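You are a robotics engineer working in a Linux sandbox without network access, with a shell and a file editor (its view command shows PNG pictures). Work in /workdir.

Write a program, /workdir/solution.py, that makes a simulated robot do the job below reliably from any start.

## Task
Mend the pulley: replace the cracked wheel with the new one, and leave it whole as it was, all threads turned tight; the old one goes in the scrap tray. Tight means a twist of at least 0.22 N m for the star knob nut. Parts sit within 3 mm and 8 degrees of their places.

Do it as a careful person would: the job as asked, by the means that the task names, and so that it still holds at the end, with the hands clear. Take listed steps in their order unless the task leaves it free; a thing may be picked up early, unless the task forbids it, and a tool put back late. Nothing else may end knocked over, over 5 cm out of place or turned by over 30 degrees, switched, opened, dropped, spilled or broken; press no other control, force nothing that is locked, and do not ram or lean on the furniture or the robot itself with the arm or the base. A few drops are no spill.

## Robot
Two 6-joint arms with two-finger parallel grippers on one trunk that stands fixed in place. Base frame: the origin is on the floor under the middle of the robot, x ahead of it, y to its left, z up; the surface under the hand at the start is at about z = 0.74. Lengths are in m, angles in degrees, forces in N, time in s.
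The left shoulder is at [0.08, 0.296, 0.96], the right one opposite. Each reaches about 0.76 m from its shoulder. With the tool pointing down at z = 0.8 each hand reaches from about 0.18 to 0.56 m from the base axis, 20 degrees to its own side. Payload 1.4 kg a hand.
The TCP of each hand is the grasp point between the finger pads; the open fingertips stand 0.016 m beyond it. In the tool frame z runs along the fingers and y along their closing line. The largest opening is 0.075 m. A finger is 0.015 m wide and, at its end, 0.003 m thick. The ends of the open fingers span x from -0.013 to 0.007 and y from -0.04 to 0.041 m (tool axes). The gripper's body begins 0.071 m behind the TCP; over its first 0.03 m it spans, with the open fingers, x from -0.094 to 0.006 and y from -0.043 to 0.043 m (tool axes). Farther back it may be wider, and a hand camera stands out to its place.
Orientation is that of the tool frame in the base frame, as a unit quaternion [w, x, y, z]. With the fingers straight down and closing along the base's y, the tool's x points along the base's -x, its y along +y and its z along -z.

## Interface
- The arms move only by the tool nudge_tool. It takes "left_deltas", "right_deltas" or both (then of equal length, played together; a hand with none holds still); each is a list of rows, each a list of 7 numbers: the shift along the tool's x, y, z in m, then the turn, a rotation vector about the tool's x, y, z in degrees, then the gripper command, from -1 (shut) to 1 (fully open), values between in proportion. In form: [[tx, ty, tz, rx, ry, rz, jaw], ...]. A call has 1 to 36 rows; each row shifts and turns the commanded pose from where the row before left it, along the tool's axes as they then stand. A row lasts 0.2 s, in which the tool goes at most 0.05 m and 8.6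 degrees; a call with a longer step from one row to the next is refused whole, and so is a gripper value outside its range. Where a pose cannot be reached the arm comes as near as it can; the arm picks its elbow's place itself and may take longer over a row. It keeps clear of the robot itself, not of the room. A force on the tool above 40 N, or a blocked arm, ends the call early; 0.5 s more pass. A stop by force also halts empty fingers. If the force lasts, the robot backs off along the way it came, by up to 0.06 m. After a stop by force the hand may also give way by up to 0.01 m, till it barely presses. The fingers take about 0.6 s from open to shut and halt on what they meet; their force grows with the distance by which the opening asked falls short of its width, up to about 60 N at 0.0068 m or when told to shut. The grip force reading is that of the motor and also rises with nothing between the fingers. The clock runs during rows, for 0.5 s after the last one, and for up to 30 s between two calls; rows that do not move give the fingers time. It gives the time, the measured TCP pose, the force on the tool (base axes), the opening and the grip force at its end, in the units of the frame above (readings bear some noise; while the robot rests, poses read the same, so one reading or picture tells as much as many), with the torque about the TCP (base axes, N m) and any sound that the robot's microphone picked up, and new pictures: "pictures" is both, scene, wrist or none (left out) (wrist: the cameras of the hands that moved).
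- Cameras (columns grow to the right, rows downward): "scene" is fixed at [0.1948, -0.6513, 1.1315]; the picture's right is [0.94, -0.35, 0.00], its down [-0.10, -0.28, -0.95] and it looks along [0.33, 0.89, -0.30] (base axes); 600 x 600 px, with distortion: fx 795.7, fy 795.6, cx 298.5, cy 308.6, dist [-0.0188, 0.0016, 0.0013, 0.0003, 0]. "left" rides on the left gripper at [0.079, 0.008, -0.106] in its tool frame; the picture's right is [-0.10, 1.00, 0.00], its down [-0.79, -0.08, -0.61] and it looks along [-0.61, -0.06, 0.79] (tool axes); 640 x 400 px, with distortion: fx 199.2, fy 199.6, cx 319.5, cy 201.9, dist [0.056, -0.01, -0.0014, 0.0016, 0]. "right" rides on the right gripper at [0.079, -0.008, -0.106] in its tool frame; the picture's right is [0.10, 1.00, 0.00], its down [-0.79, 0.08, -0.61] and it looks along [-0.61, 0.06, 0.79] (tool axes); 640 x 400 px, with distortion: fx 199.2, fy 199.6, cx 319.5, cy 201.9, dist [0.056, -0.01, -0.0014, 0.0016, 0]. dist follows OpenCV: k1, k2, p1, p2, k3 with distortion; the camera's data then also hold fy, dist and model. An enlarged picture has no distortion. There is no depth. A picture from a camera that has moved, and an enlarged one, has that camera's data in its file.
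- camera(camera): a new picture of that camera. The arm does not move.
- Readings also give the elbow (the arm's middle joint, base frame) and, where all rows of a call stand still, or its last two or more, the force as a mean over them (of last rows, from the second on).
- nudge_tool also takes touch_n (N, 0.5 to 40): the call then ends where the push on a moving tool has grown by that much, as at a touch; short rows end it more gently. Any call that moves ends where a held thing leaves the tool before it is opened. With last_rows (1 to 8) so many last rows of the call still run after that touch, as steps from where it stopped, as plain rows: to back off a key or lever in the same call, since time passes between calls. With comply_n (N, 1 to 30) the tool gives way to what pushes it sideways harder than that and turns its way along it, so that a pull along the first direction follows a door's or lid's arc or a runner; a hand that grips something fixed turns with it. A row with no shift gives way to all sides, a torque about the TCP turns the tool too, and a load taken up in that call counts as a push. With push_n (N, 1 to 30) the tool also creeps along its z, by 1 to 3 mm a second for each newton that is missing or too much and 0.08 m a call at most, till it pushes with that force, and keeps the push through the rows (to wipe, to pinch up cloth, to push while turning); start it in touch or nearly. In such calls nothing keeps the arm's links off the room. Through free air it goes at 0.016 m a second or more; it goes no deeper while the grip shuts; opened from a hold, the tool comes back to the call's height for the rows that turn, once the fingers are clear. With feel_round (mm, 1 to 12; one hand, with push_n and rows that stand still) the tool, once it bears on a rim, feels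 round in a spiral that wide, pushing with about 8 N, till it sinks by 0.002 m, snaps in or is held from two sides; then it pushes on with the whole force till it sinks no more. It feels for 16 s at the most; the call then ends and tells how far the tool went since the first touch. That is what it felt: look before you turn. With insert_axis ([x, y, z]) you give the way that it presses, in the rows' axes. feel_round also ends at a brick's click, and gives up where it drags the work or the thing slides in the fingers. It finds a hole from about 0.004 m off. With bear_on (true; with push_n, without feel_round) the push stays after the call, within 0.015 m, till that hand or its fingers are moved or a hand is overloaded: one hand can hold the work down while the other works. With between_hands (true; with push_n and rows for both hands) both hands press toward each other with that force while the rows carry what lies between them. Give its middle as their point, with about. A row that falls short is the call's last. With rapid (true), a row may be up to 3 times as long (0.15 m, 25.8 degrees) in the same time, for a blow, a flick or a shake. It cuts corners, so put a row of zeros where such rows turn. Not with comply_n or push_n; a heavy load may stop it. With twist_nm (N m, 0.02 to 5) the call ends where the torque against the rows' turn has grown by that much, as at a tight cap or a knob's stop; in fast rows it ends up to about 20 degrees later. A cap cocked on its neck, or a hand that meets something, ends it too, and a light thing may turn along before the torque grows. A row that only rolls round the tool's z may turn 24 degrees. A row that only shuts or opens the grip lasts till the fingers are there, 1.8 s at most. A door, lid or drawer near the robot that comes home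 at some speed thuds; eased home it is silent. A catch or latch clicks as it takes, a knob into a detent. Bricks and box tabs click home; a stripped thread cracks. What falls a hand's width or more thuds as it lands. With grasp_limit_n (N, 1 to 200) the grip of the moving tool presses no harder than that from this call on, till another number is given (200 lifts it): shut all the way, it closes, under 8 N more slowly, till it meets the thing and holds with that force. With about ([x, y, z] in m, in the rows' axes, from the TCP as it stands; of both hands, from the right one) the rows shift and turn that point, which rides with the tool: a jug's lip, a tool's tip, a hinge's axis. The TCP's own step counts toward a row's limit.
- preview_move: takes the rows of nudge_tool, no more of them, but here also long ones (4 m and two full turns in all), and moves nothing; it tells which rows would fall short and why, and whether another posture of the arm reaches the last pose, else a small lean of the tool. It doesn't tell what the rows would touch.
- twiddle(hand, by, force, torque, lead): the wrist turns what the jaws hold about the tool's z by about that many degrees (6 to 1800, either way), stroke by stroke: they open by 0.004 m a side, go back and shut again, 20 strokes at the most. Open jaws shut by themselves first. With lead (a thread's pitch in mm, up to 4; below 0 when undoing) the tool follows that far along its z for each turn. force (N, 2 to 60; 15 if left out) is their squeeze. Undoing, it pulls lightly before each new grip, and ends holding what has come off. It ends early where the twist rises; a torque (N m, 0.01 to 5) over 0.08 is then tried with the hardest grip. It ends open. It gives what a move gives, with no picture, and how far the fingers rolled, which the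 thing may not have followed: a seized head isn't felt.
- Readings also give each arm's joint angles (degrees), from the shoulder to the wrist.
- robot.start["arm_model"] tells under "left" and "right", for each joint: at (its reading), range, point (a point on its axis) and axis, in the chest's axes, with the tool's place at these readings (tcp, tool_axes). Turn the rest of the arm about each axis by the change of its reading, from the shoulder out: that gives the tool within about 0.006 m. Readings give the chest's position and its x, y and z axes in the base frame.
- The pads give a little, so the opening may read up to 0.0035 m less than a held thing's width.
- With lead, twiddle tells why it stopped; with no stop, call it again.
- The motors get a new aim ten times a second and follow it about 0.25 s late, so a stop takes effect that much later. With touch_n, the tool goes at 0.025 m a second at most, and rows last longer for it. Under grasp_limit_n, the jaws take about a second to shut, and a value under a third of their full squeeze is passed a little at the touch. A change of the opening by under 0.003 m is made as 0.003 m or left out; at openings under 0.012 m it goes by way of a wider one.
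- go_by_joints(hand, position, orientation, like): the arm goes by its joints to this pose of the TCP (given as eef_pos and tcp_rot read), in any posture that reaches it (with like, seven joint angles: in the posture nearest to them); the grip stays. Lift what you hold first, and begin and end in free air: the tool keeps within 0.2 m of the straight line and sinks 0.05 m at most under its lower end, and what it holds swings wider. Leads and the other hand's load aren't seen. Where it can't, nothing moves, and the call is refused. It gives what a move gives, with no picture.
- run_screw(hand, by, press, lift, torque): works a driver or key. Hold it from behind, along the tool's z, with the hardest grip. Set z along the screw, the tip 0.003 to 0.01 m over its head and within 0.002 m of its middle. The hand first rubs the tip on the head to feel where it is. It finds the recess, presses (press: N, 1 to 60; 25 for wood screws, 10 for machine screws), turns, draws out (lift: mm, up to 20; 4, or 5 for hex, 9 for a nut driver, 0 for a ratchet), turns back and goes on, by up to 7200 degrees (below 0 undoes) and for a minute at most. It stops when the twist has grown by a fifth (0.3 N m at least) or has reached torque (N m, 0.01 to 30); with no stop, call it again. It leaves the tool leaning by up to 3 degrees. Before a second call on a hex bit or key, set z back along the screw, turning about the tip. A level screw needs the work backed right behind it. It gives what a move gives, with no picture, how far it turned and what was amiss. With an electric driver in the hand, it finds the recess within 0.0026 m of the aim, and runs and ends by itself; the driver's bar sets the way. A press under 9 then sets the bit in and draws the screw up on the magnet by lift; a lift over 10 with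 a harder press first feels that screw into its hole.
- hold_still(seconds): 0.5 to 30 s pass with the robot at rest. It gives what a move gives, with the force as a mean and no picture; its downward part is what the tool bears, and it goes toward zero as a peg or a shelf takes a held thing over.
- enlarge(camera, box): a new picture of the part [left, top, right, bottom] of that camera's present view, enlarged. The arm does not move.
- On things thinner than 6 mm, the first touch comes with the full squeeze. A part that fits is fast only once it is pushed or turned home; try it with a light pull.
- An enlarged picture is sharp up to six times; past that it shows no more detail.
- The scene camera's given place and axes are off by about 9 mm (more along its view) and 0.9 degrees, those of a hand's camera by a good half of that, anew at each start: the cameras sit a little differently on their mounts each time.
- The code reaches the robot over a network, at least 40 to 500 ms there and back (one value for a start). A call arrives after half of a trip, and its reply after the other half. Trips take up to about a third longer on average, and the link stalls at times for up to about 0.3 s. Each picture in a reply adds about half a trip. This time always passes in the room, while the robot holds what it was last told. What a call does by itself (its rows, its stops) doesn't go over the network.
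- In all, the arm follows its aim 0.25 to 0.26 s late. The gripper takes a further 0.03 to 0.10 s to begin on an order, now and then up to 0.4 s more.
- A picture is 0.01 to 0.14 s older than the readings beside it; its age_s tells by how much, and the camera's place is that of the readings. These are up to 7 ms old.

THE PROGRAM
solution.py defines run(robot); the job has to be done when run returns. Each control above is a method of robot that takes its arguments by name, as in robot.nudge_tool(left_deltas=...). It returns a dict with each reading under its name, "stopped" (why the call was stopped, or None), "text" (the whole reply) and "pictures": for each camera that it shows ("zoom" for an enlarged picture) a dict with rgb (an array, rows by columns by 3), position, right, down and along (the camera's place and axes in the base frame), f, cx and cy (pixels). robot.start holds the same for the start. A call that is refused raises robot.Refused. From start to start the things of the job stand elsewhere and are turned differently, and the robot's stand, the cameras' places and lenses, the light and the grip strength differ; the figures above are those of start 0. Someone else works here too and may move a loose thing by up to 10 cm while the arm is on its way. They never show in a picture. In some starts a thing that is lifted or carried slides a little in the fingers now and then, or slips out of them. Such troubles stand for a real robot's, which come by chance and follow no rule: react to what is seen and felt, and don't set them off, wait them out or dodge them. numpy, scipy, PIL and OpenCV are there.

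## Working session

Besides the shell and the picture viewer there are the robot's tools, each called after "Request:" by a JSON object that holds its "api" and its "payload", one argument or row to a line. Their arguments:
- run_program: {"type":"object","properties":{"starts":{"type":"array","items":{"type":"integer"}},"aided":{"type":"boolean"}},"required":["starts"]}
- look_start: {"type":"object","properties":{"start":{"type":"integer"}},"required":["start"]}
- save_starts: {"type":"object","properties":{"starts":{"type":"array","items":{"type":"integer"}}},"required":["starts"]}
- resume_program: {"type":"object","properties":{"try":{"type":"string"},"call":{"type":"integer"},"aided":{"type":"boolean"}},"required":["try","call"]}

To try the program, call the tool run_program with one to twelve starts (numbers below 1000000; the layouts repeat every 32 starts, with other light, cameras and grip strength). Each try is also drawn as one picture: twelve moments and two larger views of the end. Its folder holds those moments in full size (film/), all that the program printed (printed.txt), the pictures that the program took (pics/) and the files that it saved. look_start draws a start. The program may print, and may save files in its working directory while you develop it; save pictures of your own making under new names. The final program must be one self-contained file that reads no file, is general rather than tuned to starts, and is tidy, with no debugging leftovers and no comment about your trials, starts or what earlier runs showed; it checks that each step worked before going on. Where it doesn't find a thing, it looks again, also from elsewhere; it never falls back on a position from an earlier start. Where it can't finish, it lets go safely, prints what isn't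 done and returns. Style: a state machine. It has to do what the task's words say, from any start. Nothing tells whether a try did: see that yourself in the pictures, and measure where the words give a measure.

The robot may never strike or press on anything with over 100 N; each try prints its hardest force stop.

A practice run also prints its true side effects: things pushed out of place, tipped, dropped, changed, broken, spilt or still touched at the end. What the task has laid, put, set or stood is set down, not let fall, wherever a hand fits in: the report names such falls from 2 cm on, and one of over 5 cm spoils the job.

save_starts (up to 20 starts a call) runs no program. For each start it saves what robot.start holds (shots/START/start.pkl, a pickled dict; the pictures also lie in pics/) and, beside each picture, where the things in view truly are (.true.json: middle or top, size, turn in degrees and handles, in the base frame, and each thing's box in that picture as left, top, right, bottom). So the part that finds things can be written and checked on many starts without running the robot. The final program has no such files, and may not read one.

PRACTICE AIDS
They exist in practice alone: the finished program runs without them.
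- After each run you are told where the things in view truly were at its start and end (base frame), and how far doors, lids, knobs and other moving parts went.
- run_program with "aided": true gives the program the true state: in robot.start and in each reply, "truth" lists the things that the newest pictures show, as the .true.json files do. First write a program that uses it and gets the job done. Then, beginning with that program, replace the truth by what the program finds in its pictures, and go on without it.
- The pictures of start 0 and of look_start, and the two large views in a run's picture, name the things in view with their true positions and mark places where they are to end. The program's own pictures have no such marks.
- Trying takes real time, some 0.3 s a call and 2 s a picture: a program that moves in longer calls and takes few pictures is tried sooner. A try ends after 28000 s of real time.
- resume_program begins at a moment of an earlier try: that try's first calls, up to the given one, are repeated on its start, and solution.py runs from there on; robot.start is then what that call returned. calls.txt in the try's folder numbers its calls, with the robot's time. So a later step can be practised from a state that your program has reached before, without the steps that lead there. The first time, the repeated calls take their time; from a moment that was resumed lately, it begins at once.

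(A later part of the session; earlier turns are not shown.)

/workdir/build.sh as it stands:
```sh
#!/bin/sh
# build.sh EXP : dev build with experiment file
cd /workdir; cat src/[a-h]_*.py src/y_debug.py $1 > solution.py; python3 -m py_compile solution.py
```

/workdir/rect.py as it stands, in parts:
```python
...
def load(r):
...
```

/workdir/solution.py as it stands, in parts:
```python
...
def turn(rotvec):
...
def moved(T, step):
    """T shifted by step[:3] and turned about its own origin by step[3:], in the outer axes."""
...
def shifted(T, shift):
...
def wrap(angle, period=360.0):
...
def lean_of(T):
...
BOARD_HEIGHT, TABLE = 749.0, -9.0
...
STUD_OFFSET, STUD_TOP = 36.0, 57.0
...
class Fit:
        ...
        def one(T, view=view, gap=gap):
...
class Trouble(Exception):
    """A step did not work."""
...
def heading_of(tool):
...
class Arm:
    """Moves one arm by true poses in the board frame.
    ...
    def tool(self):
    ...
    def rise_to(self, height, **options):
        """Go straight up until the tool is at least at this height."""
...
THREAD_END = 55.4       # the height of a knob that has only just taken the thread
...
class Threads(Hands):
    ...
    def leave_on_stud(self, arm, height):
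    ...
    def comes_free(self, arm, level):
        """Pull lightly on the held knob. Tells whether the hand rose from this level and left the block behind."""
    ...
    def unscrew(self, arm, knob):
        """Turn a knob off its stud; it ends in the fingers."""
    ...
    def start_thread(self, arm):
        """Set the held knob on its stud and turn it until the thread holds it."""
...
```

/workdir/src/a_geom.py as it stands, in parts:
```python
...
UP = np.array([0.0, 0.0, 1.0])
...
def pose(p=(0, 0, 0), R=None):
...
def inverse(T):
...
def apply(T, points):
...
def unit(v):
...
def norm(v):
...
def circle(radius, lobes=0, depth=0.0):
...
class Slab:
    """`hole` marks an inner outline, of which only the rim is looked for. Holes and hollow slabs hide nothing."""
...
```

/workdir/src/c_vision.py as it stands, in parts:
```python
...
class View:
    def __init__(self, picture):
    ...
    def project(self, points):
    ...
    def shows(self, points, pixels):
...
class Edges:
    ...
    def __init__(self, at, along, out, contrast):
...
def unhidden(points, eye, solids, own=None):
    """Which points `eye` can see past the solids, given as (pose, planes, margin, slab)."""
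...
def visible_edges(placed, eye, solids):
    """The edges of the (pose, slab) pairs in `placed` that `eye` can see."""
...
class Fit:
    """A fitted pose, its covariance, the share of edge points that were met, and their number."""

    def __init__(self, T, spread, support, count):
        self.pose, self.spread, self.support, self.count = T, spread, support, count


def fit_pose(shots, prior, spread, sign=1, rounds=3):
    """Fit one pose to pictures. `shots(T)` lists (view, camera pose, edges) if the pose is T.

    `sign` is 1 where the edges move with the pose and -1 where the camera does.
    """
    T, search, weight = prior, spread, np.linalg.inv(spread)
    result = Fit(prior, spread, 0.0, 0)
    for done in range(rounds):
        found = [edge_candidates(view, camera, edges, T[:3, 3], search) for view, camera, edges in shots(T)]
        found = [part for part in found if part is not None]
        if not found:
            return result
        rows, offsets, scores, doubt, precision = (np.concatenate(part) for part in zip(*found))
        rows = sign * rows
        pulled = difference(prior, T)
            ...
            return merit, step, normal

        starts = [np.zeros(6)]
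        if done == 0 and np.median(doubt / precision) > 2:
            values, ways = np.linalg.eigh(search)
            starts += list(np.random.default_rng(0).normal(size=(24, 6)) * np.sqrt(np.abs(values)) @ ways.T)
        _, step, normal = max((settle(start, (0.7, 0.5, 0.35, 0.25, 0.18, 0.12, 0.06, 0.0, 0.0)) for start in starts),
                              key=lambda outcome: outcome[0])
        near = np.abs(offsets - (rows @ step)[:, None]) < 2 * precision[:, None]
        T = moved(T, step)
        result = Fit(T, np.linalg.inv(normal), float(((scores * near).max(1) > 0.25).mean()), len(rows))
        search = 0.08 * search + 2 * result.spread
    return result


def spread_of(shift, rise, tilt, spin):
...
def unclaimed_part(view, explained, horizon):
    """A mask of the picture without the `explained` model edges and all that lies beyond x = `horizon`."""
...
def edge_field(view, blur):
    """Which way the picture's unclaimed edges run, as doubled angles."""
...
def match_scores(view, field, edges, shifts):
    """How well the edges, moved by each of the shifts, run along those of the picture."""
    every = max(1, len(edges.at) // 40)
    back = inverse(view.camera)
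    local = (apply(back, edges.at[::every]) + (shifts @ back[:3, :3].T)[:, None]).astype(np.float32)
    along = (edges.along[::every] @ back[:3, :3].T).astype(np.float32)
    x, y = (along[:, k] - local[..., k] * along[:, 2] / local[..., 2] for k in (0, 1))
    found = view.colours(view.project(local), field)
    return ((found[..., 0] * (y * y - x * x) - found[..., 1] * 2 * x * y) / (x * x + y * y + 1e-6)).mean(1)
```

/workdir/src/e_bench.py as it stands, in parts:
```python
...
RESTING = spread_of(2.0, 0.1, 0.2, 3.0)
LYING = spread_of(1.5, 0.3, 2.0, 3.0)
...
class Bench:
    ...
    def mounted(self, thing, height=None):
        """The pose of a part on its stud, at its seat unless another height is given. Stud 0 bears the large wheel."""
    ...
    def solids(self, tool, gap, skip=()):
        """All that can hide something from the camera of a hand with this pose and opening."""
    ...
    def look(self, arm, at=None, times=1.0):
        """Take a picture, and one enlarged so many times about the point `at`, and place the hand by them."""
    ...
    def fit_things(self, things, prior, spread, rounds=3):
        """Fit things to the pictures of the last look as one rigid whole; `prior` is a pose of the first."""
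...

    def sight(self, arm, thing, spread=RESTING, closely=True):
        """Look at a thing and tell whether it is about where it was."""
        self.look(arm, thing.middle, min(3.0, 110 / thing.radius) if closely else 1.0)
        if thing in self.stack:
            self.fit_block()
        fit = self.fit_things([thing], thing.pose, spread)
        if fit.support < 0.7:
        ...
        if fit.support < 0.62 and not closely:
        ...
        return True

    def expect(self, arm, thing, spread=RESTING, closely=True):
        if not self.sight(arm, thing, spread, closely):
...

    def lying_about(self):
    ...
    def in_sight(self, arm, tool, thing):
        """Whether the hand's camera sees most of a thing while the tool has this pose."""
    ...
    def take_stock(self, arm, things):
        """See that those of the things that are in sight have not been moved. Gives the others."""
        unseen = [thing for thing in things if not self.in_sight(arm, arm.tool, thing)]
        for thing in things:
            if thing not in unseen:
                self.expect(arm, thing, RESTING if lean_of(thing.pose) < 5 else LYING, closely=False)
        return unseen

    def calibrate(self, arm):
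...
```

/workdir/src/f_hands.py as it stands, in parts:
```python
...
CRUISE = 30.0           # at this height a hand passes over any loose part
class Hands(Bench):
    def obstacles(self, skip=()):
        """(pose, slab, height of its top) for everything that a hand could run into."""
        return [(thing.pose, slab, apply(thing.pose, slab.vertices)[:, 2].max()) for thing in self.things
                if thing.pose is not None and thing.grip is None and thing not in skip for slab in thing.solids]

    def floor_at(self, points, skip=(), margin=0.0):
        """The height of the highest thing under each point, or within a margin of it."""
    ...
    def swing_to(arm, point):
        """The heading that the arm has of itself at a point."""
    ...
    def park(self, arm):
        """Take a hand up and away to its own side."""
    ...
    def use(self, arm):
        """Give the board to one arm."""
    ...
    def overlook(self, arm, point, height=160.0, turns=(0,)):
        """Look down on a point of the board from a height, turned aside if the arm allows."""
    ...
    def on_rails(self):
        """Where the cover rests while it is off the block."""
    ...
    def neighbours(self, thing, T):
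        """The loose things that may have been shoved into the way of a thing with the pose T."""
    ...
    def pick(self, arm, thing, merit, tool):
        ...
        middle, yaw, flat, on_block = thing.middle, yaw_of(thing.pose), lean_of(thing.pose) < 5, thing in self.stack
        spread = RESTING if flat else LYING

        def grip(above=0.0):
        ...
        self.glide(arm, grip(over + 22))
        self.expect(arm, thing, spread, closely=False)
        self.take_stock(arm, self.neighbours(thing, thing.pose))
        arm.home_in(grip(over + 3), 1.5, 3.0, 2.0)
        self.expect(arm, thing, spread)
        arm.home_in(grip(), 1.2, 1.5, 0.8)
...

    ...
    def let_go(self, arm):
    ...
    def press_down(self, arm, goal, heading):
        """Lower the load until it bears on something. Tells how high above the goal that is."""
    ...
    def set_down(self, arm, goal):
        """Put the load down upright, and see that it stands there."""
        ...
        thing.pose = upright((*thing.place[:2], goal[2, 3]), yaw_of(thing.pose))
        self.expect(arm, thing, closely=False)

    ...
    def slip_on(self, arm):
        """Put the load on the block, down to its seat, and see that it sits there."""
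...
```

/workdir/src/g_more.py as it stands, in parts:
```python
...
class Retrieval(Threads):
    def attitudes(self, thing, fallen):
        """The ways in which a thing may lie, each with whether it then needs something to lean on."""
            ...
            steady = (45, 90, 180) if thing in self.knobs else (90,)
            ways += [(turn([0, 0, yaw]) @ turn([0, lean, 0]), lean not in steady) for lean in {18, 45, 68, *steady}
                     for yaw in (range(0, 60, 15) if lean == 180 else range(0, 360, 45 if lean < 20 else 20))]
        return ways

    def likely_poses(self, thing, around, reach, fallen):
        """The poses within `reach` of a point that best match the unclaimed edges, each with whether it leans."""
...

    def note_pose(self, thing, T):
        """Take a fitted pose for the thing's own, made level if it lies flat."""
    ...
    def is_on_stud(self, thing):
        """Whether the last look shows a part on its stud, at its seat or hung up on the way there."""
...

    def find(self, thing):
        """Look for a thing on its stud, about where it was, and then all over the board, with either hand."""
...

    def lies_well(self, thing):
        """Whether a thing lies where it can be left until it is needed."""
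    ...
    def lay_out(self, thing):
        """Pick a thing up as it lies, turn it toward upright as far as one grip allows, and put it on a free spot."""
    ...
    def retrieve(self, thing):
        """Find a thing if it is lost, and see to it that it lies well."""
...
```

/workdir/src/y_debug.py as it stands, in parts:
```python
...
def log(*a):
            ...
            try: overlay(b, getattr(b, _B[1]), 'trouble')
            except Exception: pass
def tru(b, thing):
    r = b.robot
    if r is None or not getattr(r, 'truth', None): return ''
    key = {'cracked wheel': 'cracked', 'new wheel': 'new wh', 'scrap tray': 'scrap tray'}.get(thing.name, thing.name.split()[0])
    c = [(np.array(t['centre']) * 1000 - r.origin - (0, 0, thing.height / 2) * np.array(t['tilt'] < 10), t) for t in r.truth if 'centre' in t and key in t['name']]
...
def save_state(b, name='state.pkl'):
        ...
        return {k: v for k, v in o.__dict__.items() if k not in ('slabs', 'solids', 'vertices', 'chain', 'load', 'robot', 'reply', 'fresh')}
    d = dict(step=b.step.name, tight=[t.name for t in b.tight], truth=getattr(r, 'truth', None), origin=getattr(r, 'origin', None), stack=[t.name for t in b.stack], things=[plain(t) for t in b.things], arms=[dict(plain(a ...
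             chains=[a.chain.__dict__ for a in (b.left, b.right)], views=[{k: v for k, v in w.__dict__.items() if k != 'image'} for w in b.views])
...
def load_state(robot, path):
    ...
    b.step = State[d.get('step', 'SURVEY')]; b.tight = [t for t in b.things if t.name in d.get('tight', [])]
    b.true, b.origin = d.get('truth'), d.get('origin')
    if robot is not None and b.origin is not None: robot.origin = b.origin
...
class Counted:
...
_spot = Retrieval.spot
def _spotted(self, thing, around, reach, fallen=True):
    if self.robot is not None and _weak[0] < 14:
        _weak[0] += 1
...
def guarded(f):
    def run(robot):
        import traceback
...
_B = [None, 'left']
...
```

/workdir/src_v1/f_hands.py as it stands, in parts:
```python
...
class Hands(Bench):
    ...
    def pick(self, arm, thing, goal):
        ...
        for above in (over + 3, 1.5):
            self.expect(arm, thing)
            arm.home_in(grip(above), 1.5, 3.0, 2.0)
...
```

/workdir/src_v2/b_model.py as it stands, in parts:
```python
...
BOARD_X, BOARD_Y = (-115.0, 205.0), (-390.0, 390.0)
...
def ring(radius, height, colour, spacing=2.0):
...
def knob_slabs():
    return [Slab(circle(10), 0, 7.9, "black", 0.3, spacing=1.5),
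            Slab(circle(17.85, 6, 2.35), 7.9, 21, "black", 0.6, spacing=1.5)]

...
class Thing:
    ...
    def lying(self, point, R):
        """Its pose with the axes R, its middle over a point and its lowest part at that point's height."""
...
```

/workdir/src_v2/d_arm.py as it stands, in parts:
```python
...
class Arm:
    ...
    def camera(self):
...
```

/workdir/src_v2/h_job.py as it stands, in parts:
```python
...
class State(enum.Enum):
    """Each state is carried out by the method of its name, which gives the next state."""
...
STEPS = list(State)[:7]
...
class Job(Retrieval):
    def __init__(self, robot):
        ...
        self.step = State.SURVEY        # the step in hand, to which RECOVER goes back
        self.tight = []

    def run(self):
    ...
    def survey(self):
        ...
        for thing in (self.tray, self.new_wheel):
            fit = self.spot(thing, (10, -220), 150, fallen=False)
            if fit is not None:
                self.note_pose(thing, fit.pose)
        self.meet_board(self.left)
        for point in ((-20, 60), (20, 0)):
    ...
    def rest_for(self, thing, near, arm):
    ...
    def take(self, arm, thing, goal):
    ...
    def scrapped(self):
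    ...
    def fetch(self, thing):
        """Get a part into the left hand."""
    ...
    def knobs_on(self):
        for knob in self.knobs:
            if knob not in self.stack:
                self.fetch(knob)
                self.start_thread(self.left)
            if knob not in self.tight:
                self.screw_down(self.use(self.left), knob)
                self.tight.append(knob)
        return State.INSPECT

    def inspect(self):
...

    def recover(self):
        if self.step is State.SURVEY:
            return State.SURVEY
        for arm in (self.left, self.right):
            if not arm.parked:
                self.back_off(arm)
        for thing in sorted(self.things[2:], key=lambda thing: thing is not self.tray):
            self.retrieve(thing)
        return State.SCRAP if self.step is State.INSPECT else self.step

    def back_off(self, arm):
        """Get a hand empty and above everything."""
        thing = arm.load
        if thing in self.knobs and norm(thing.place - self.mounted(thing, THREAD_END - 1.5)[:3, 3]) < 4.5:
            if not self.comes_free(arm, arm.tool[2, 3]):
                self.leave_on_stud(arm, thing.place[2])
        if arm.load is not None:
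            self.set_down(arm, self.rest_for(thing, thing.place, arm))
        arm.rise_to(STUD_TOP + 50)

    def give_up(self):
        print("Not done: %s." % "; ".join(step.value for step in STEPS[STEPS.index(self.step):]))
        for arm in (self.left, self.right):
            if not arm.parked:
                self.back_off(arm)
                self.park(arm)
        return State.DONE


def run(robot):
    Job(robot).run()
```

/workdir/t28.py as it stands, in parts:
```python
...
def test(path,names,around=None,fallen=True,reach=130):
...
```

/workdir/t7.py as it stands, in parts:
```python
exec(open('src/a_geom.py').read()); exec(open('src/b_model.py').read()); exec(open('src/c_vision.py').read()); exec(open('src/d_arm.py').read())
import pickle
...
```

View /tmp/m.png

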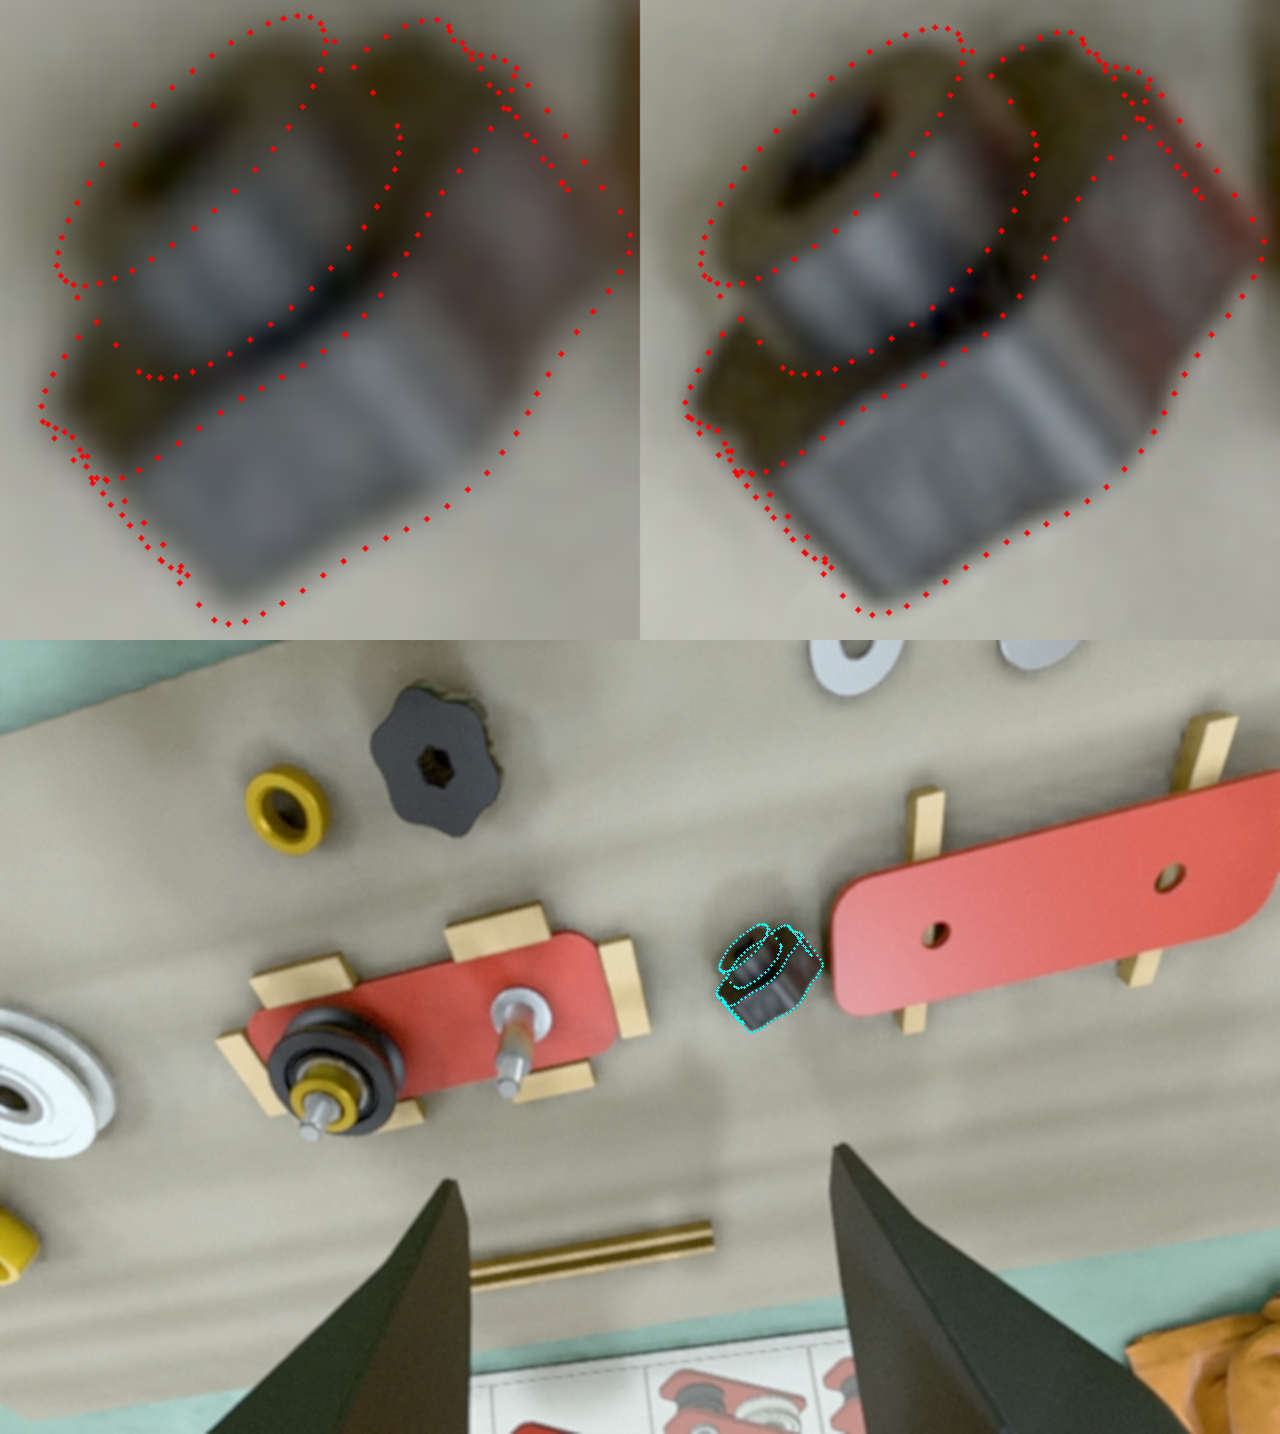

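```bash
cd /workdir && python3 - <<'E'
def sub(path, a, b):
    s=open(path).read(); assert s.count(a)==1,(path,a,s.count(a)); open(path,'w').write(s.replace(a,b))
sub('src/b_model.py','''    return [Slab(circle(10), 0, 7.9, "black", 0.3, spacing=1.5),
''','''    return [ring(4.2, 0, "bore", 1.5), Slab(circle(10), 0, 7.9, "black", 0.3, spacing=1.5),
''')
sub('src/c_vision.py','every = max(1, len(edges.at) // 40)','every = max(1, len(edges.at) // 40) if len(shifts) > 700 else 1')
g='src/g_more.py'
s=open(g).read()
a=s.index('    def likely_poses'); b=s.index('    def note_pose')
s=s[:a]+'''    def matches(self, thing, around, reach, ways):
        """(pose, whether it leans) of the best matches to the unclaimed edges near a point, the best first."""
        unseen = [other for other in self.things if other is thing or not other.known]
        step = max(1.0 if reach < 30 else 2.0, thing.radius / (40 if reach < 30 else 20))
        axis = np.arange(-reach, reach + 1, step)
        places = np.stack(np.meshgrid(around[0] + axis, around[1] + axis, 0.0), -1).reshape(-1, 3)
        floors = [self.floor_at(places, unseen, margin) for margin in (0.0, thing.width / 2)]
        places = np.unique(np.vstack([places + floor[:, None] * UP for floor in floors]), axis=0)
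        found = []
        for view in reversed(self.views[:2]):
            eye = view.camera[:3, 3]
            local = apply(inverse(view.camera), places + thing.height * UP)
            shown = view.shows(local, view.project(local))
            seen, places = places[shown], places[~shown]
            seen = seen[unhidden(seen + thing.height * UP, eye, self.solids(view.tool, view.gap, skip=[thing]))]
            if not len(seen):
                continue
            props = self.floor_at(seen, unseen, thing.radius) > seen[:, 2] + 2
            props |= np.abs(seen[:, 0] - BOARD_X[0]) < thing.radius
            field = edge_field(view, max(0.8, 0.5 * step * view.focal[0] / norm(seen.mean(0) - eye)))
            cells = np.floor((seen[:, :2] - around[:2]) / 100 + 0.5) @ (1, 100)
            for (R, leans), cell in itertools.product(ways, np.unique(cells)):
                here = seen[(cells == cell) & (props | (not leans))]
                if not len(here) or thing.height < 6 and abs(unit(here.mean(0) - eye) @ R[:, 2]) < 0.3:
                    continue
                T = thing.lying(here.mean(0), R)
                own = [(T, slab.planes, 0.3, slab) for slab in thing.solids]
                edges = visible_edges([(T, slab) for slab in thing.slabs], eye, own)
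                scores = match_scores(view, field, edges, here - here.mean(0))
                found.append((scores.max() - 0.04 * leans, thing.lying(here[scores.argmax()], R), leans))
        return [match[1:] for match in sorted(found, key=lambda match: -match[0])]

    def best_fit(self, thing, around, ways):
        """The best fit of a thing that lies in one of these ways, with its middle close to a point."""
        fits = [Fit(None, None, 0.0, 0)]
        for T, leans in self.matches(thing, around, 12, ways)[:1 + min(len(ways) // 5, 15)]:
            spread = spread_of(2.5, 2, 8, 8) if leans else spread_of(2.5, 0.5, 1.5, 8)
            if thing in self.knobs:
                spread[3:, 3:] += 15 ** 2 * np.outer(T[:3, 2], T[:3, 2])
            fit = self.fit_things([thing], T, spread, rounds=4)
            fit.support -= 0.05 * leans
            if fit.count > 30:
                fits.append(fit)
        for fit in sorted(fits[1:], key=lambda fit: -fit.support)[:3]: log('      candidate', thing.name, fits.index(fit), '%.2f %d' % (fit.support, fit.count), apply(fit.pose, (0, 0, thing.height / 2)), fit.pose[:3, 2])
        return max(fits, key=lambda fit: fit.support)

    def spot(self, thing, around, reach=0.0, fallen=True):
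        """The good fits of a thing to the pictures of the last look within `reach` of a point, the best first."""
        placed = [(other.pose, slab) for other in self.things if other.known and other is not thing for slab in other.slabs]
        for view in self.views:
            explained = visible_edges(placed, view.camera[:3, 3], self.solids(view.tool, view.gap, skip=[thing]))
            view.unclaimed = unclaimed_part(view, explained, BOARD_X[1] + 50)
        ways = self.attitudes(thing, fallen)
        places = [] if reach else [np.array(around[:2])]
        some = [(R, leans) for k, (R, leans) in enumerate(ways) if R[2, 2] > 0.999 or k % (7 if leans else 2) == 0]
        for T, _ in self.matches(thing, np.array(around), reach, some) if reach else []:
            middle = apply(T, (0, 0, thing.waist))[:2]
            if all(norm(middle - place) > thing.radius for place in places):
                places.append(middle)
        fits = []
        for place in places[:3]:
            if not any(fit.support > 0.75 for fit in fits):
                fits.append(self.best_fit(thing, place, ways))
        for view in self.views:
            view.unclaimed = None
        return sorted((fit for fit in fits if fit.support > 0.55), key=lambda fit: -fit.support)

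'''+s[b:]
open(g,'w').write(s)
sub('src/y_debug.py','def _spotted(self, thing, around, reach, fallen=True)','def _spotted(self, thing, around, reach=0.0, fallen=True)')
E
sed -i 's/^log=lambda.*/log=print if len(sys.argv)>1 else (lambda *a: None)/' t28.py; python3 t28.py; python3 - <<'E'
import sys;sys.argv.append('v');__name__='x'
exec(open('/workdir/t28.py').read())
test('025_start0/spot9',['knob 1'],(20,80))
E
```

```text
023_start18/st007_STRIP cover 9.8s was [45. 93.  0.]
    0.89 596 [45. 93. -0.] lean 0
023_start18/st007_STRIP knob 1 3.7s was [-71.  99.   0.]
    0.90 256 [-71.  99.  -0.] lean 1
023_start18/st007_STRIP washer 1 1.3s was [-87. 151.   0.]
    0.78 192 [-87. 151.  -0.] lean 2
025_start0/spot1 scrap tray 2.2s was None
    0.94 209 [  10. -290.    1.] lean 0
025_start0/spot1 new wheel 1.8s was None
    0.66 590 [ -20. -165.    0.] lean 3
025_start0/spot3 cracked wheel 4.6s was [  10. -291.    4.]
    0.76 584 [  10. -291.    4.] lean 1
[-130 -150]
025_start0/spot6 knob 1 7.0s was [-71. 100.   0.]
    0.63 312 [ -27. -222.   43.] lean 92
025_start0/spot6 spacer 1 2.5s was [-79. -11.   0.]
    0.80 158 [-80. -12.  -0.] lean 1
[ -4.85 -40.82  92.05]
025_start0/spot7 knob 1 10.8s was [-71. 100.   0.]
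025_start0/spot7 spacer 1 3.6s was [-79. -11.   0.]
    0.87 314 [-80. -11.  -0.] lean 1
[ 20 -80]
025_start0/spot8 knob 1 6.7s was [-71. 100.   0.]
    0.56 264 [  12. -190.   26.] lean 49
025_start0/spot8 spacer 1 2.6s was [-79. -11.   0.]
    0.91 45 [-80. -11.  -0.] lean 0
[20 80]
025_start0/spot9 knob 1 7.3s was [-71. 100.   0.]
    0.69 416 [-11. 119.  17.] lean 88
025_start0/spot9 spacer 1 2.9s was [-79. -11.   0.]
    0.84 198 [-80. -11.  -0.] lean 0
      candidate knob 1 9 0.69 416 [ -1.77 124.34  17.84] [0.86 0.5  0.04]
      candidate knob 1 10 0.68 416 [ -1.79 124.34  17.78] [0.87 0.5  0.03]
      candidate knob 1 13 0.62 326 [  0.07 124.99  15.02] [0.5  0.45 0.74]
      candidate knob 1 5 0.39 176 [103.17 -10.63  14.43] [-0.57  0.43  0.7 ]
      candidate knob 1 2 0.34 206 [ 97.04 -10.12  14.51] [ 0.71 -0.05  0.71]
      candidate knob 1 8 0.28 192 [103.52  -8.21  17.49] [-0.94  0.34 -0.02]
      candidate knob 1 1 0.35 292 [98.59 58.91 14.37] [0.72 0.01 0.69]
      candidate knob 1 3 0.32 334 [98.83 76.5  14.37] [ 0.72 -0.02  0.69]
      candidate knob 1 10 0.29 246 [114.52  80.37  17.84] [ 0.03 -0.    1.  ]
025_start0/spot9 knob 1 7.4s was [-71. 100.   0.]
    0.69 416 [-11. 119.  17.] lean 88
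```

```bash
cd /workdir && python3 - <<'E'
def sub(path, a, b):
    s=open(path).read(); assert s.count(a)==1,(path,a,s.count(a)); open(path,'w').write(s.replace(a,b))
g='src/g_more.py'
sub(g,'''            ways += [(turn([0, 0, yaw]) @ turn([0, lean, 0]), lean not in steady) for lean in {18, 45, 68, *steady}
                     for yaw in (range(0, 60, 15) if lean == 180 else range(0, 360, 45 if lean < 20 else 20))]
''','''            for lean in sorted({18, 45, 68, *steady}):
                yaws = range(0, 60 if lean == 180 else 360, 45 if lean < 20 else 12 if lean == 90 else 20)
                ways += [(turn([0, 0, yaw]) @ turn([0, lean, 0]) @ turn([0, 0, 30 * k * (lean < 180)]), lean not in steady)
                         for k, yaw in enumerate(yaws)]
''')
sub(g,'k % (7 if leans else 2) == 0','k % (7 if leans else 3) == 0')
s=open(g).read()
a=s.index('    def find(self'); b=s.index('    def lies_well')
s=s[:a]+'''    def scout(self, point):
        """The arm to look at a point with: one that holds something, or else the nearer one."""
        loaded = [arm for arm in (self.left, self.right) if arm.load is not None]
        return self.use(loaded[0] if loaded else self.left if point[1] > -130 else self.right)

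    def find(self, thing):
        """Look for a thing on its stud, from two sides about where it was, and then all over the board."""
        thing.lost = True
        if thing in self.stack:
            self.stack.remove(thing)
        points = [np.array([x, y]) for x, y in ((20, -240), (20, -80), (20, 80), (20, 240), (-130, -150), (-130, 150))]
        if thing.pose is not None:
            points = [thing.place[:2]] * 2 + sorted(points, key=lambda point: norm(point - thing.place[:2]))
            if norm(thing.place[:2] - self.mounted(thing)[:2, 3]) < 70:
                arm, seat = self.scout(thing.place), self.mounted(thing)[:3, 3]
                self.overlook(arm, seat, 125)
                self.look(arm, seat, min(3.0, 140 / thing.radius))
                if self.is_on_stud(thing):
                    return
        examined = []
        for k, point in enumerate(points):
            arm = self.scout(point)
            self.overlook(arm, point, turns=(60, -60, 30, -30, 0) if k == 1 else (0,))
            self.look(arm, np.r_[point, 0], 1.7)
            views = self.views
            for fit in self.spot(thing, point, 130):
                middle = apply(fit.pose, (0, 0, thing.waist))
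                if fit.support > 0.7 or all(norm(middle - other) > 15 for other in examined):
                    examined.append(middle)
                    if self.examine(arm, thing, middle, views):
                        return
        raise Trouble("the %s is nowhere to be seen" % thing.name)

    def examine(self, arm, thing, point, views):
        """Look closely, from another side than in these views, at what seems to be the thing; settle how it lies."""
        before = wrap(heading_of(views[0].tool) - self.swing_to(arm, point))
        turns = sorted((-50, 50, -25, 25, 0), key=lambda turned: -min(abs(turned - before), 50))
        self.overlook(arm, point, point[2] + 60 + thing.radius, turns)
        self.look(arm, point, min(3.0, 110 / thing.radius))
        self.views = self.views + views
        fits = self.spot(thing, point)
        if not fits or fits[0].support < 0.58:
            return False
        self.note_pose(thing, fits[0].pose)
        log('   found', thing.name, '%.2f' % fits[0].support, apply(thing.pose, (0, 0, thing.height / 2)), thing.pose[:3, 2], tru(self, thing))
        return True

    def check_around(self, point):
        """Look at every loose thing near a point, and mark those as lost that are gone."""
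        unseen = [thing for thing in self.lying_about() if norm(thing.place[:2] - point[:2]) < 200]
        while unseen:
            first = unseen[0]
            arm = self.scout(first.place)
            self.overlook(arm, first.place, 130)
            for thing in [thing for thing in unseen if thing is first or self.in_sight(arm, arm.tool, thing)]:
                thing.lost = not self.sight(arm, thing, closely=False)
                unseen.remove(thing)

'''+s[b:]
open(g,'w').write(s)

e='src/e_bench.py'
sub(e,'''    def sight(self, arm, thing, spread=RESTING, closely=True):
        """Look at a thing and tell whether it is about where it was."""
''','''    def sight(self, arm, thing, spread=None, closely=True):
        """Look at a thing and tell whether it is about where it was."""
        if spread is None:
            spread = RESTING if lean_of(thing.pose) < 5 else LYING
''')
sub(e,'def expect(self, arm, thing, spread=RESTING, closely=True)','def expect(self, arm, thing, spread=None, closely=True)')
sub(e,'''        """See that those of the things that are in sight have not been moved. Gives the others."""
        unseen = [thing for thing in things if not self.in_sight(arm, arm.tool, thing)]
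        for thing in things:
            if thing not in unseen:
                self.expect(arm, thing, RESTING if lean_of(thing.pose) < 5 else LYING, closely=False)
        return unseen
''','''        """See that those of the things that are in sight have not been moved."""
        for thing in things:
            if self.in_sight(arm, arm.tool, thing):
                self.expect(arm, thing, closely=False)
''')
f='src/f_hands.py'
sub(f,'        spread = RESTING if flat else LYING\n','')
sub(f,'self.expect(arm, thing, spread, closely=False)','self.expect(arm, thing, closely=False)')
sub(f,'self.expect(arm, thing, spread)','self.expect(arm, thing)')

h='src/h_job.py'
sub(h,'''            fit = self.spot(thing, (10, -220), 150, fallen=False)
            if fit is not None:
                self.note_pose(thing, fit.pose)
''','''            for fit in self.spot(thing, (10, -220), 150, fallen=False)[:1]:
                self.note_pose(thing, fit.pose)
''')
sub(h,'''        self.tight = []
''','''        self.started = []               # the knobs that were felt to have taken their threads
        self.tight = []                 # the knobs that were turned tight
''')
sub(h,'''            if knob not in self.stack:
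                self.fetch(knob)
                self.start_thread(self.left)
''','''            if knob not in self.stack:
                self.fetch(knob)
            elif knob not in self.started:
                self.unscrew(self.use(self.left), knob)
            if self.left.load is knob:
                self.start_thread(self.left)
                self.started.append(knob)
''')
s=open(h).read()
a=s.index('    def recover(self'); b=s.index('def run(robot)')
s=s[:a]+'''    def recover(self):
        if self.step is State.SURVEY:
            return State.SURVEY
        arm = self.right if self.left.parked else self.left
        place = arm.tool[:3, 3]
        self.back_off(arm)
        self.find_lost()
        self.check_around(place)
        self.find_lost()
        self.put_away(arm)
        for thing in sorted(self.lying_about(), key=lambda thing: (thing is self.cover, -thing.top)):
            self.retrieve(thing)
        return self.step if self.scrapped() else min(self.step, State.SCRAP, key=STEPS.index)

    def find_lost(self):
        for thing in sorted(self.things, key=lambda thing: -thing.radius):
            if thing.lost:
                self.find(thing)

    def back_off(self, arm):
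        """Take a hand up, leaving a knob behind if its thread holds it."""
        thing = arm.load
        if thing in self.knobs and norm(thing.place - self.mounted(thing, THREAD_END - 1.5)[:3, 3]) < 4.5:
            if not self.comes_free(arm, arm.tool[2, 3]):
                self.leave_on_stud(arm, thing.place[2])
        arm.rise_to(STUD_TOP + 35)

    def put_away(self, arm):
        """Get a hand empty. The cover goes on its studs while something lies across its rails."""
        thing = arm.load
        if thing is self.cover and not all(self.lies_well(other) for other in self.neighbours(thing, self.on_rails())):
            self.slip_on(arm)
        elif thing is not None:
            self.set_down(arm, self.rest_for(thing, thing.place, arm))

    def give_up(self):
        print("Not done: %s." % "; ".join(step.value for step in STEPS[STEPS.index(self.step):]))
        arm = self.right if self.left.parked else self.left
        try:
            self.back_off(arm)
            self.put_away(arm)
        except Trouble:
            if arm.load is not None:
                self.press_down(arm, shifted(arm.load.pose, (TABLE - arm.load.top) * UP), None)
                self.let_go(arm)
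        self.park(arm)
        return State.DONE


'''+s[b:]
open(h,'w').write(s)
y='src/y_debug.py'
sub(y,"tight=[t.name for t in b.tight], ","tight=[t.name for t in b.tight], started=[t.name for t in b.started], ")
sub(y,"    b.true, b.origin =","    b.started = [t for t in b.things if t.name in d.get('started', [])]\n    b.true, b.origin =")
sub(y,"""            except Exception: pass
""","""            except Exception: pass
            _T.append(str(a[2]))
            if len(_T) > 2 and len(set(_T[-3:])) == 1 and 'slipped' not in _T[-1] or len(_T) > 1 and _T[-1] == _T[-2] and 'nowhere' in _T[-1]: raise RuntimeError('same trouble again')
_T = []
""")
sub(y,"_weak[0] < 14","_weak[0] < 40")
open(y,'a').write('''
def with_drops(rng, chance, most):
    """practice only: open the fingers in mid-carry now and then"""
    run0, left = Arm.run, [most]
    def run(self, rows, picture=False, **k):
        far = norm(np.sum([r[:3] for r in rows], axis=0)) * 1000 if rows else 0
        if self.load is not None and far > 45 and len(rows) > 4 and 'twist_nm' not in k and left[0] and rng.random() < chance:
            left[0] -= 1; n = int(rng.integers(0, len(rows) - 1)); log('   DROP', self.load.name, 'row', n, 'of', len(rows))
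            jaw = self.jaw; self.jaw = min(self.load.width + 9, 75)
            rows = rows[:n + 3]
            for r in rows[n:]: r[6] = 2 * self.jaw / 75 - 1
            rows += [[0, 0, 0, 0, 0, 0, rows[-1][6]]] * 3
            self.take(self.robot.nudge_tool(**{self.side + "_deltas": rows}, pictures="none"))
            self.aim = self.aim0
            for r in rows: self.aim = self.aim @ pose(np.array(r[:3]) * 1000, turn(r[3:6]))
            if self.reply['stopped']: self.aim = self.reading.copy()
            self.jaw = jaw; rows = []
        try: return run0(self, rows, picture, **k)
        finally: self.aim0 = self.aim.copy()
    Arm.run = run
''')
E
cat > exp_mix.py <<'E'
@guarded
def run(robot):
    seed = int(abs(robot.start['left_eef_pos'][0] * 1e4 + robot.start['right_eef_pos'][1] * 1e6 + robot.start['left_ft_force'][0] * 1e3))
    rng = np.random.default_rng(seed)
    if rng.random() < 0.55: with_drops(rng, 0.2, 4); log('WITH DROPS')
    b=Job(Counted(robot)); _B[0]=b
    b.run(); log('END',b.robot.n,'calls cpu',time.process_time())
E
./build.sh exp_mix.py && python3 -m pyflakes solution.py 2>&1 | head; python3 - <<'E'
import sys;sys.argv.append('v');__name__='x'
exec(open('/workdir/t28.py').read())
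test('025_start0/spot9',['knob 1'],(20,80))
b=load_state(None,'/workdir/runs/025_start0/spot9.pkl');k=b.knobs[0];k.lost=True
b.note_pose(k,b.spot(k,(0,124))[0].pose);b.old_wheel.lost=False
print([(t.name,b.lies_well(t),b.in_sight(b.left,b.left.tool,t)) for t in b.lying_about()])
b.use=lambda a:a
def pick(*a): raise Trouble('pick %s %s'%(a[2],a[3]))
b.pick=pick
t=time.time()
try: b.lay_out(k)
except Trouble as e: print(e,time.time()-t)
E
```

```text
python3.13: No module named pyflakes
      candidate knob 1 12 0.68 322 [  5.17 128.27  17.46] [-0.86 -0.5  -0.02]
      candidate knob 1 13 0.67 322 [  5.97 128.33  15.87] [-0.87 -0.49 -0.02]
      candidate knob 1 15 0.62 326 [  0.07 124.99  15.02] [0.5  0.45 0.74]
      candidate knob 1 4 0.35 292 [98.58 60.25 14.36] [0.72 0.01 0.69]
      candidate knob 1 2 0.34 334 [98.51 50.21 14.38] [0.72 0.01 0.69]
      candidate knob 1 14 0.25 248 [114.19  71.94  17.9 ] [0.03 0.   1.  ]
      candidate knob 1 2 0.40 220 [120.6   25.72  21.69] [ 0.72 -0.01  0.69]
      candidate knob 1 11 0.39 306 [127.67  19.76  14.24] [0.73 0.03 0.68]
      candidate knob 1 7 0.36 298 [120.81  23.27  21.32] [0.73 0.02 0.69]
025_start0/spot9 knob 1 7.5s was [-71. 100.   0.]
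    0.68 322 [ 14. 134.  18.] lean 91
      candidate knob 1 12 0.68 322 [  5.17 128.27  17.46] [-0.86 -0.5  -0.02]
      candidate knob 1 13 0.67 322 [  5.97 128.33  15.87] [-0.87 -0.49 -0.02]
      candidate knob 1 15 0.62 326 [  0.07 124.99  15.02] [0.5  0.45 0.74]
[('cracked wheel', np.True_, np.True_), ('new wheel', np.True_, np.True_), ('cover', np.True_, np.True_), ('scrap tray', True, np.True_), ('spacer 1', np.True_, np.True_), ('washer 1', np.True_, np.True_), ('washer 2', np.True_, np.False_), ('knob 1', False, np.True_), ('knob 2', np.False_, np.True_)]
lay out knob 1 cost 0.25 lean 91 -> 8 [-61.15 100.     0.  ]
pick 7.7308314990856895 [[ -0.69  -0.49   0.54  -6.56]
 [ -0.16   0.83   0.54 118.96]
 [ -0.71   0.29  -0.65  24.32]
 [  0.     0.     0.     1.  ]] 1.822355031967163
```

```bash
cd /workdir && python3 - <<'E'
def sub(path, a, b):
    s=open(path).read(); assert s.count(a)==1,(path,a,s.count(a)); open(path,'w').write(s.replace(a,b))
sub('src/f_hands.py','''        """(pose, slab, height of its top) for everything that a hand could run into."""
        return [(thing.pose, slab, apply(thing.pose, slab.vertices)[:, 2].max()) for thing in self.things
                if thing.pose is not None and thing.grip is None and thing not in skip for slab in thing.solids]
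''','''        """(pose, upright slab, height of its top) for everything that a hand could run into."""
        found = []
        for thing in self.things:
            for slab in thing.solids if thing.pose is not None and thing.grip is None and thing not in skip else []:
                corners = apply(thing.pose, slab.vertices)
                if lean_of(thing.pose) < 5:
                    found.append((thing.pose, slab, corners[:, 2].max()))
                else:
                    shadow = Slab(corners[ConvexHull(corners[:, :2]).vertices, :2], 0, 1, slab.colour, hollow=True)
                    found.append((np.eye(4), shadow, corners[:, 2].max()))
        return found
''')
sub('src/g_more.py','''        for T, leans in self.matches(thing, around, 12, ways)[:1 + min(len(ways) // 5, 15)]:
''','''        tries = collections.Counter(round(lean_of(R)) for R, _ in ways)
        for T, leans in self.matches(thing, around, 12, ways):
            if tries[round(lean_of(T))] <= 0:
                continue
            tries[round(lean_of(T))] -= 20 if thing is self.cover else 7 if leans else 3
''')
sub('src/g_more.py','''        """The best fit of a thing that lies in one of these ways, with its middle close to a point."""
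''','''        """The best fit of a thing with its middle close to a point. Of each lean, the best matches are tried."""
''')
sub('src/c_vision.py','''        self.pose, self.spread, self.support, self.count = T, spread, support, count
''','''        self.pose, self.spread, self.support, self.count, self.grade = T, spread, support, count, grade
''')
sub('src/c_vision.py','def __init__(self, T, spread, support, count):','def __init__(self, T, spread, support=0.0, count=0, grade=0.0):')
sub('src/c_vision.py','''the share of edge points that were met, and their number."""''','''the share of edge points that were met, their number, and how well they were met."""''')
sub('src/c_vision.py','''        near = np.abs(offsets - (rows @ step)[:, None]) < 2 * precision[:, None]
''','''        miss = np.abs(offsets - (rows @ step)[:, None]) / precision[:, None]
''')
sub('src/c_vision.py','''float(((scores * near).max(1) > 0.25).mean()), len(rows))''','''float(((scores * (miss < 2)).max(1) > 0.25).mean()), len(rows),
                     float((scores * np.exp(-miss ** 2 / 8)).max(1).mean()))''')
sub('src/c_vision.py','Fit(prior, spread, 0.0, 0)','Fit(prior, spread)')
sub('src/g_more.py','Fit(None, None, 0.0, 0)','Fit(None, None)')
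sub('src/g_more.py',"""key=lambda fit: -fit.support)[:3]: log('      candidate', thing.name, fits.index(fit), '%.2f %d' % (fit.support, fit.count)""","""key=lambda fit: -fit.grade)[:3]: log('      candidate', thing.name, fits.index(fit), '%.2f %.2f %d' % (fit.support, fit.grade, fit.count)""")
sub('src/g_more.py','            fit.support -= 0.05 * leans\n','            fit.grade -= 0.04 * leans\n')
sub('src/g_more.py','        return max(fits, key=lambda fit: fit.support)\n','        return max(fits, key=lambda fit: fit.grade)\n')
sub('src/g_more.py','if fit.support > 0.55), key=lambda fit: -fit.support)','if fit.support > 0.55), key=lambda fit: -fit.grade)')
E
cat > t30.py <<'E'
import sys;sys.argv.append('v');__name__='x'
exec(open('/workdir/t28.py').read())
test('025_start0/spot9',['knob 1'],(20,80))
b=load_state(None,'/workdir/runs/025_start0/spot9.pkl');k=b.knobs[0];k.lost=True
for y in (30,210):
  for sp in (0,30):
    f=b.fit_things([k],k.lying(np.array([1,126,0.]),turn([0,0,y])@turn([0,90,0])@turn([0,0,sp])),spread_of(3,.5,8,8),rounds=4);print(y,sp,f.support,f.grade)
b.note_pose(k,b.spot(k,(0,124))[0].pose);b.old_wheel.lost=False
print([(t.name,bool(b.lies_well(t))) for t in b.lying_about()])
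E
python3 t30.py; python3 t28.py
```

```text
      candidate knob 1 18 0.68 0.63 416 [ -1.04 124.49  16.31] [0.87 0.49 0.03]
      candidate knob 1 14 0.68 0.63 418 [ -1.   124.46  16.12] [0.87 0.5  0.02]
      candidate knob 1 12 0.68 0.62 416 [ -1.78 124.34  17.78] [0.87 0.5  0.03]
      candidate knob 1 4 0.35 0.24 292 [98.58 60.25 14.36] [0.72 0.01 0.69]
      candidate knob 1 2 0.34 0.21 334 [98.51 50.21 14.38] [0.72 0.01 0.69]
      candidate knob 1 12 0.25 0.19 248 [114.19  71.94  17.9 ] [0.03 0.   1.  ]
      candidate knob 1 1 0.32 0.30 220 [116.36  14.9   14.52] [0.72 0.01 0.7 ]
      candidate knob 1 2 0.40 0.27 220 [120.6   25.72  21.69] [ 0.72 -0.01  0.69]
      candidate knob 1 11 0.39 0.27 306 [127.67  19.76  14.24] [0.73 0.03 0.68]
025_start0/spot9 knob 1 8.7s was [-71. 100.   0.]
    0.68 416 [-10. 119.  16.] lean 88
30 0 0.6730769230769231 0.6210469827021825
30 30 0.6923076923076923 0.6314948164711616
210 0 0.6770186335403726 0.6027793833448297
210 30 0.5925925925925926 0.550241183812995
      candidate knob 1 18 0.68 0.63 416 [ -1.04 124.49  16.31] [0.87 0.49 0.03]
      candidate knob 1 14 0.68 0.63 418 [ -1.   124.46  16.12] [0.87 0.5  0.02]
      candidate knob 1 12 0.68 0.62 416 [ -1.78 124.34  17.78] [0.87 0.5  0.03]
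[('cracked wheel', True), ('new wheel', True), ('cover', True), ('scrap tray', True), ('spacer 1', True), ('washer 1', True), ('washer 2', True), ('knob 1', False), ('knob 2', True)]
023_start18/st007_STRIP cover 11.1s was [45. 93.  0.]
    0.89 596 [45. 93. -0.] lean 0
023_start18/st007_STRIP knob 1 4.0s was [-71.  99.   0.]
    0.90 256 [-71.  99.  -0.] lean 1
023_start18/st007_STRIP washer 1 1.4s was [-87. 151.   0.]
    0.78 192 [-87. 151.  -0.] lean 2
025_start0/spot1 scrap tray 2.0s was None
    0.94 209 [  10. -290.    1.] lean 0
025_start0/spot1 new wheel 1.5s was None
    0.66 590 [ -20. -165.    0.] lean 3
025_start0/spot3 cracked wheel 3.7s was [  10. -291.    4.]
    0.76 584 [  10. -291.    4.] lean 1
[-130 -150]
025_start0/spot6 knob 1 7.4s was [-71. 100.   0.]
    0.69 292 [ -19. -222.   43.] lean 92
025_start0/spot6 spacer 1 2.0s was [-79. -11.   0.]
    0.80 158 [-80. -12.  -0.] lean 1
[ -4.85 -40.82  92.05]
025_start0/spot7 knob 1 10.8s was [-71. 100.   0.]
025_start0/spot7 spacer 1 2.6s was [-79. -11.   0.]
    0.87 314 [-80. -11.  -0.] lean 1
[ 20 -80]
025_start0/spot8 knob 1 7.2s was [-71. 100.   0.]
025_start0/spot8 spacer 1 2.0s was [-79. -11.   0.]
    0.91 45 [-80. -11.  -0.] lean 0
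[20 80]
025_start0/spot9 knob 1 7.5s was [-71. 100.   0.]
    0.68 416 [-10. 119.  16.] lean 88
025_start0/spot9 spacer 1 2.2s was [-79. -11.   0.]
    0.84 198 [-80. -11.  -0.] lean 0
```

```bash
cd /workdir && ./build.sh exp_mix.py && python3 - <<'E'
import json,glob,pickle,numpy as np
for s in range(32):
    T={}
    for f in glob.glob('shots/%d/**/*.true.json'%s,recursive=True):
        d=json.load(open(f))
        for t in (d['things'] if isinstance(d,dict) else d):
            if 'centre' in t: T[t['name']]=np.round(np.array(t['centre'][:2])*1000).astype(int).tolist()
    st=pickle.load(open('shots/%d/start.pkl'%s,'rb'))
    seed = int(abs(st['left_eef_pos'][0] * 1e4 + st['right_eef_pos'][1] * 1e6 + st['left_ft_force'][0] * 1e3))
    print(s,T.get('pulley block base'),T.get('new wheel'),T.get('scrap tray'),'D' if np.random.default_rng(seed).random()<0.55 else '',end=' | ')
E
```

```text
0 [505, 170] [485, 5] [515, -120] D | 1 [555, 170] [535, 5] [565, -120] D | 2 [505, 120] [480, -62] [515, -170] D | 3 [505, 70] [485, -95] [515, -220] D | 4 [505, 120] [485, -45] [515, -170] D | 5 [505, 120] [475, -32] [515, -170] D | 6 [505, 120] [491, -16] [515, -170] D | 7 [505, 120] [485, -45] [515, -170] D | 8 [505, 120] [476, -60] [515, -170] D | 9 [505, 70] [485, -95] [515, -220]  | 10 [505, 70] [480, -53] [515, -220] D | 11 [555, 220] [535, 55] [565, -70]  | 12 [505, 170] [485, 5] [515, -120]  | 13 [505, 120] [494, -61] [515, -170]  | 14 [505, 120] [471, -6] [515, -170]  | 15 [505, 120] [485, -45] [515, -170] D | 16 [555, 220] [535, 55] [565, -70] D | 17 [505, 70] [485, -95] [515, -220] D | 18 [505, 120] [485, -45] [515, -170]  | 19 [505, 120] [490, 0] [526, -123] D | 20 [555, 220] [535, 55] [565, -70] D | 21 [555, 170] [537, 41] [565, -120]  | 22 [505, 170] [480, 35] [515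, -120] D | 23 [505, 170] [483, 25] [515, -120] D | 24 [505, 70] [485, -95] [515, -220]  | 25 [505, 220] [493, 84] [515, -70] D | 26 [505, 70] [494, -81] [515, -220] D | 27 [505, 120] [485, -45] [515, -170] D | 28 [505, 170] [478, 49] [515, -120]  | 29 [505, 170] [485, 51] [515, -120]  | 30 [505, 120] [479, -20] [515, -170]  | 31 [505, 120] [485, -45] [515, -170]  | 
```

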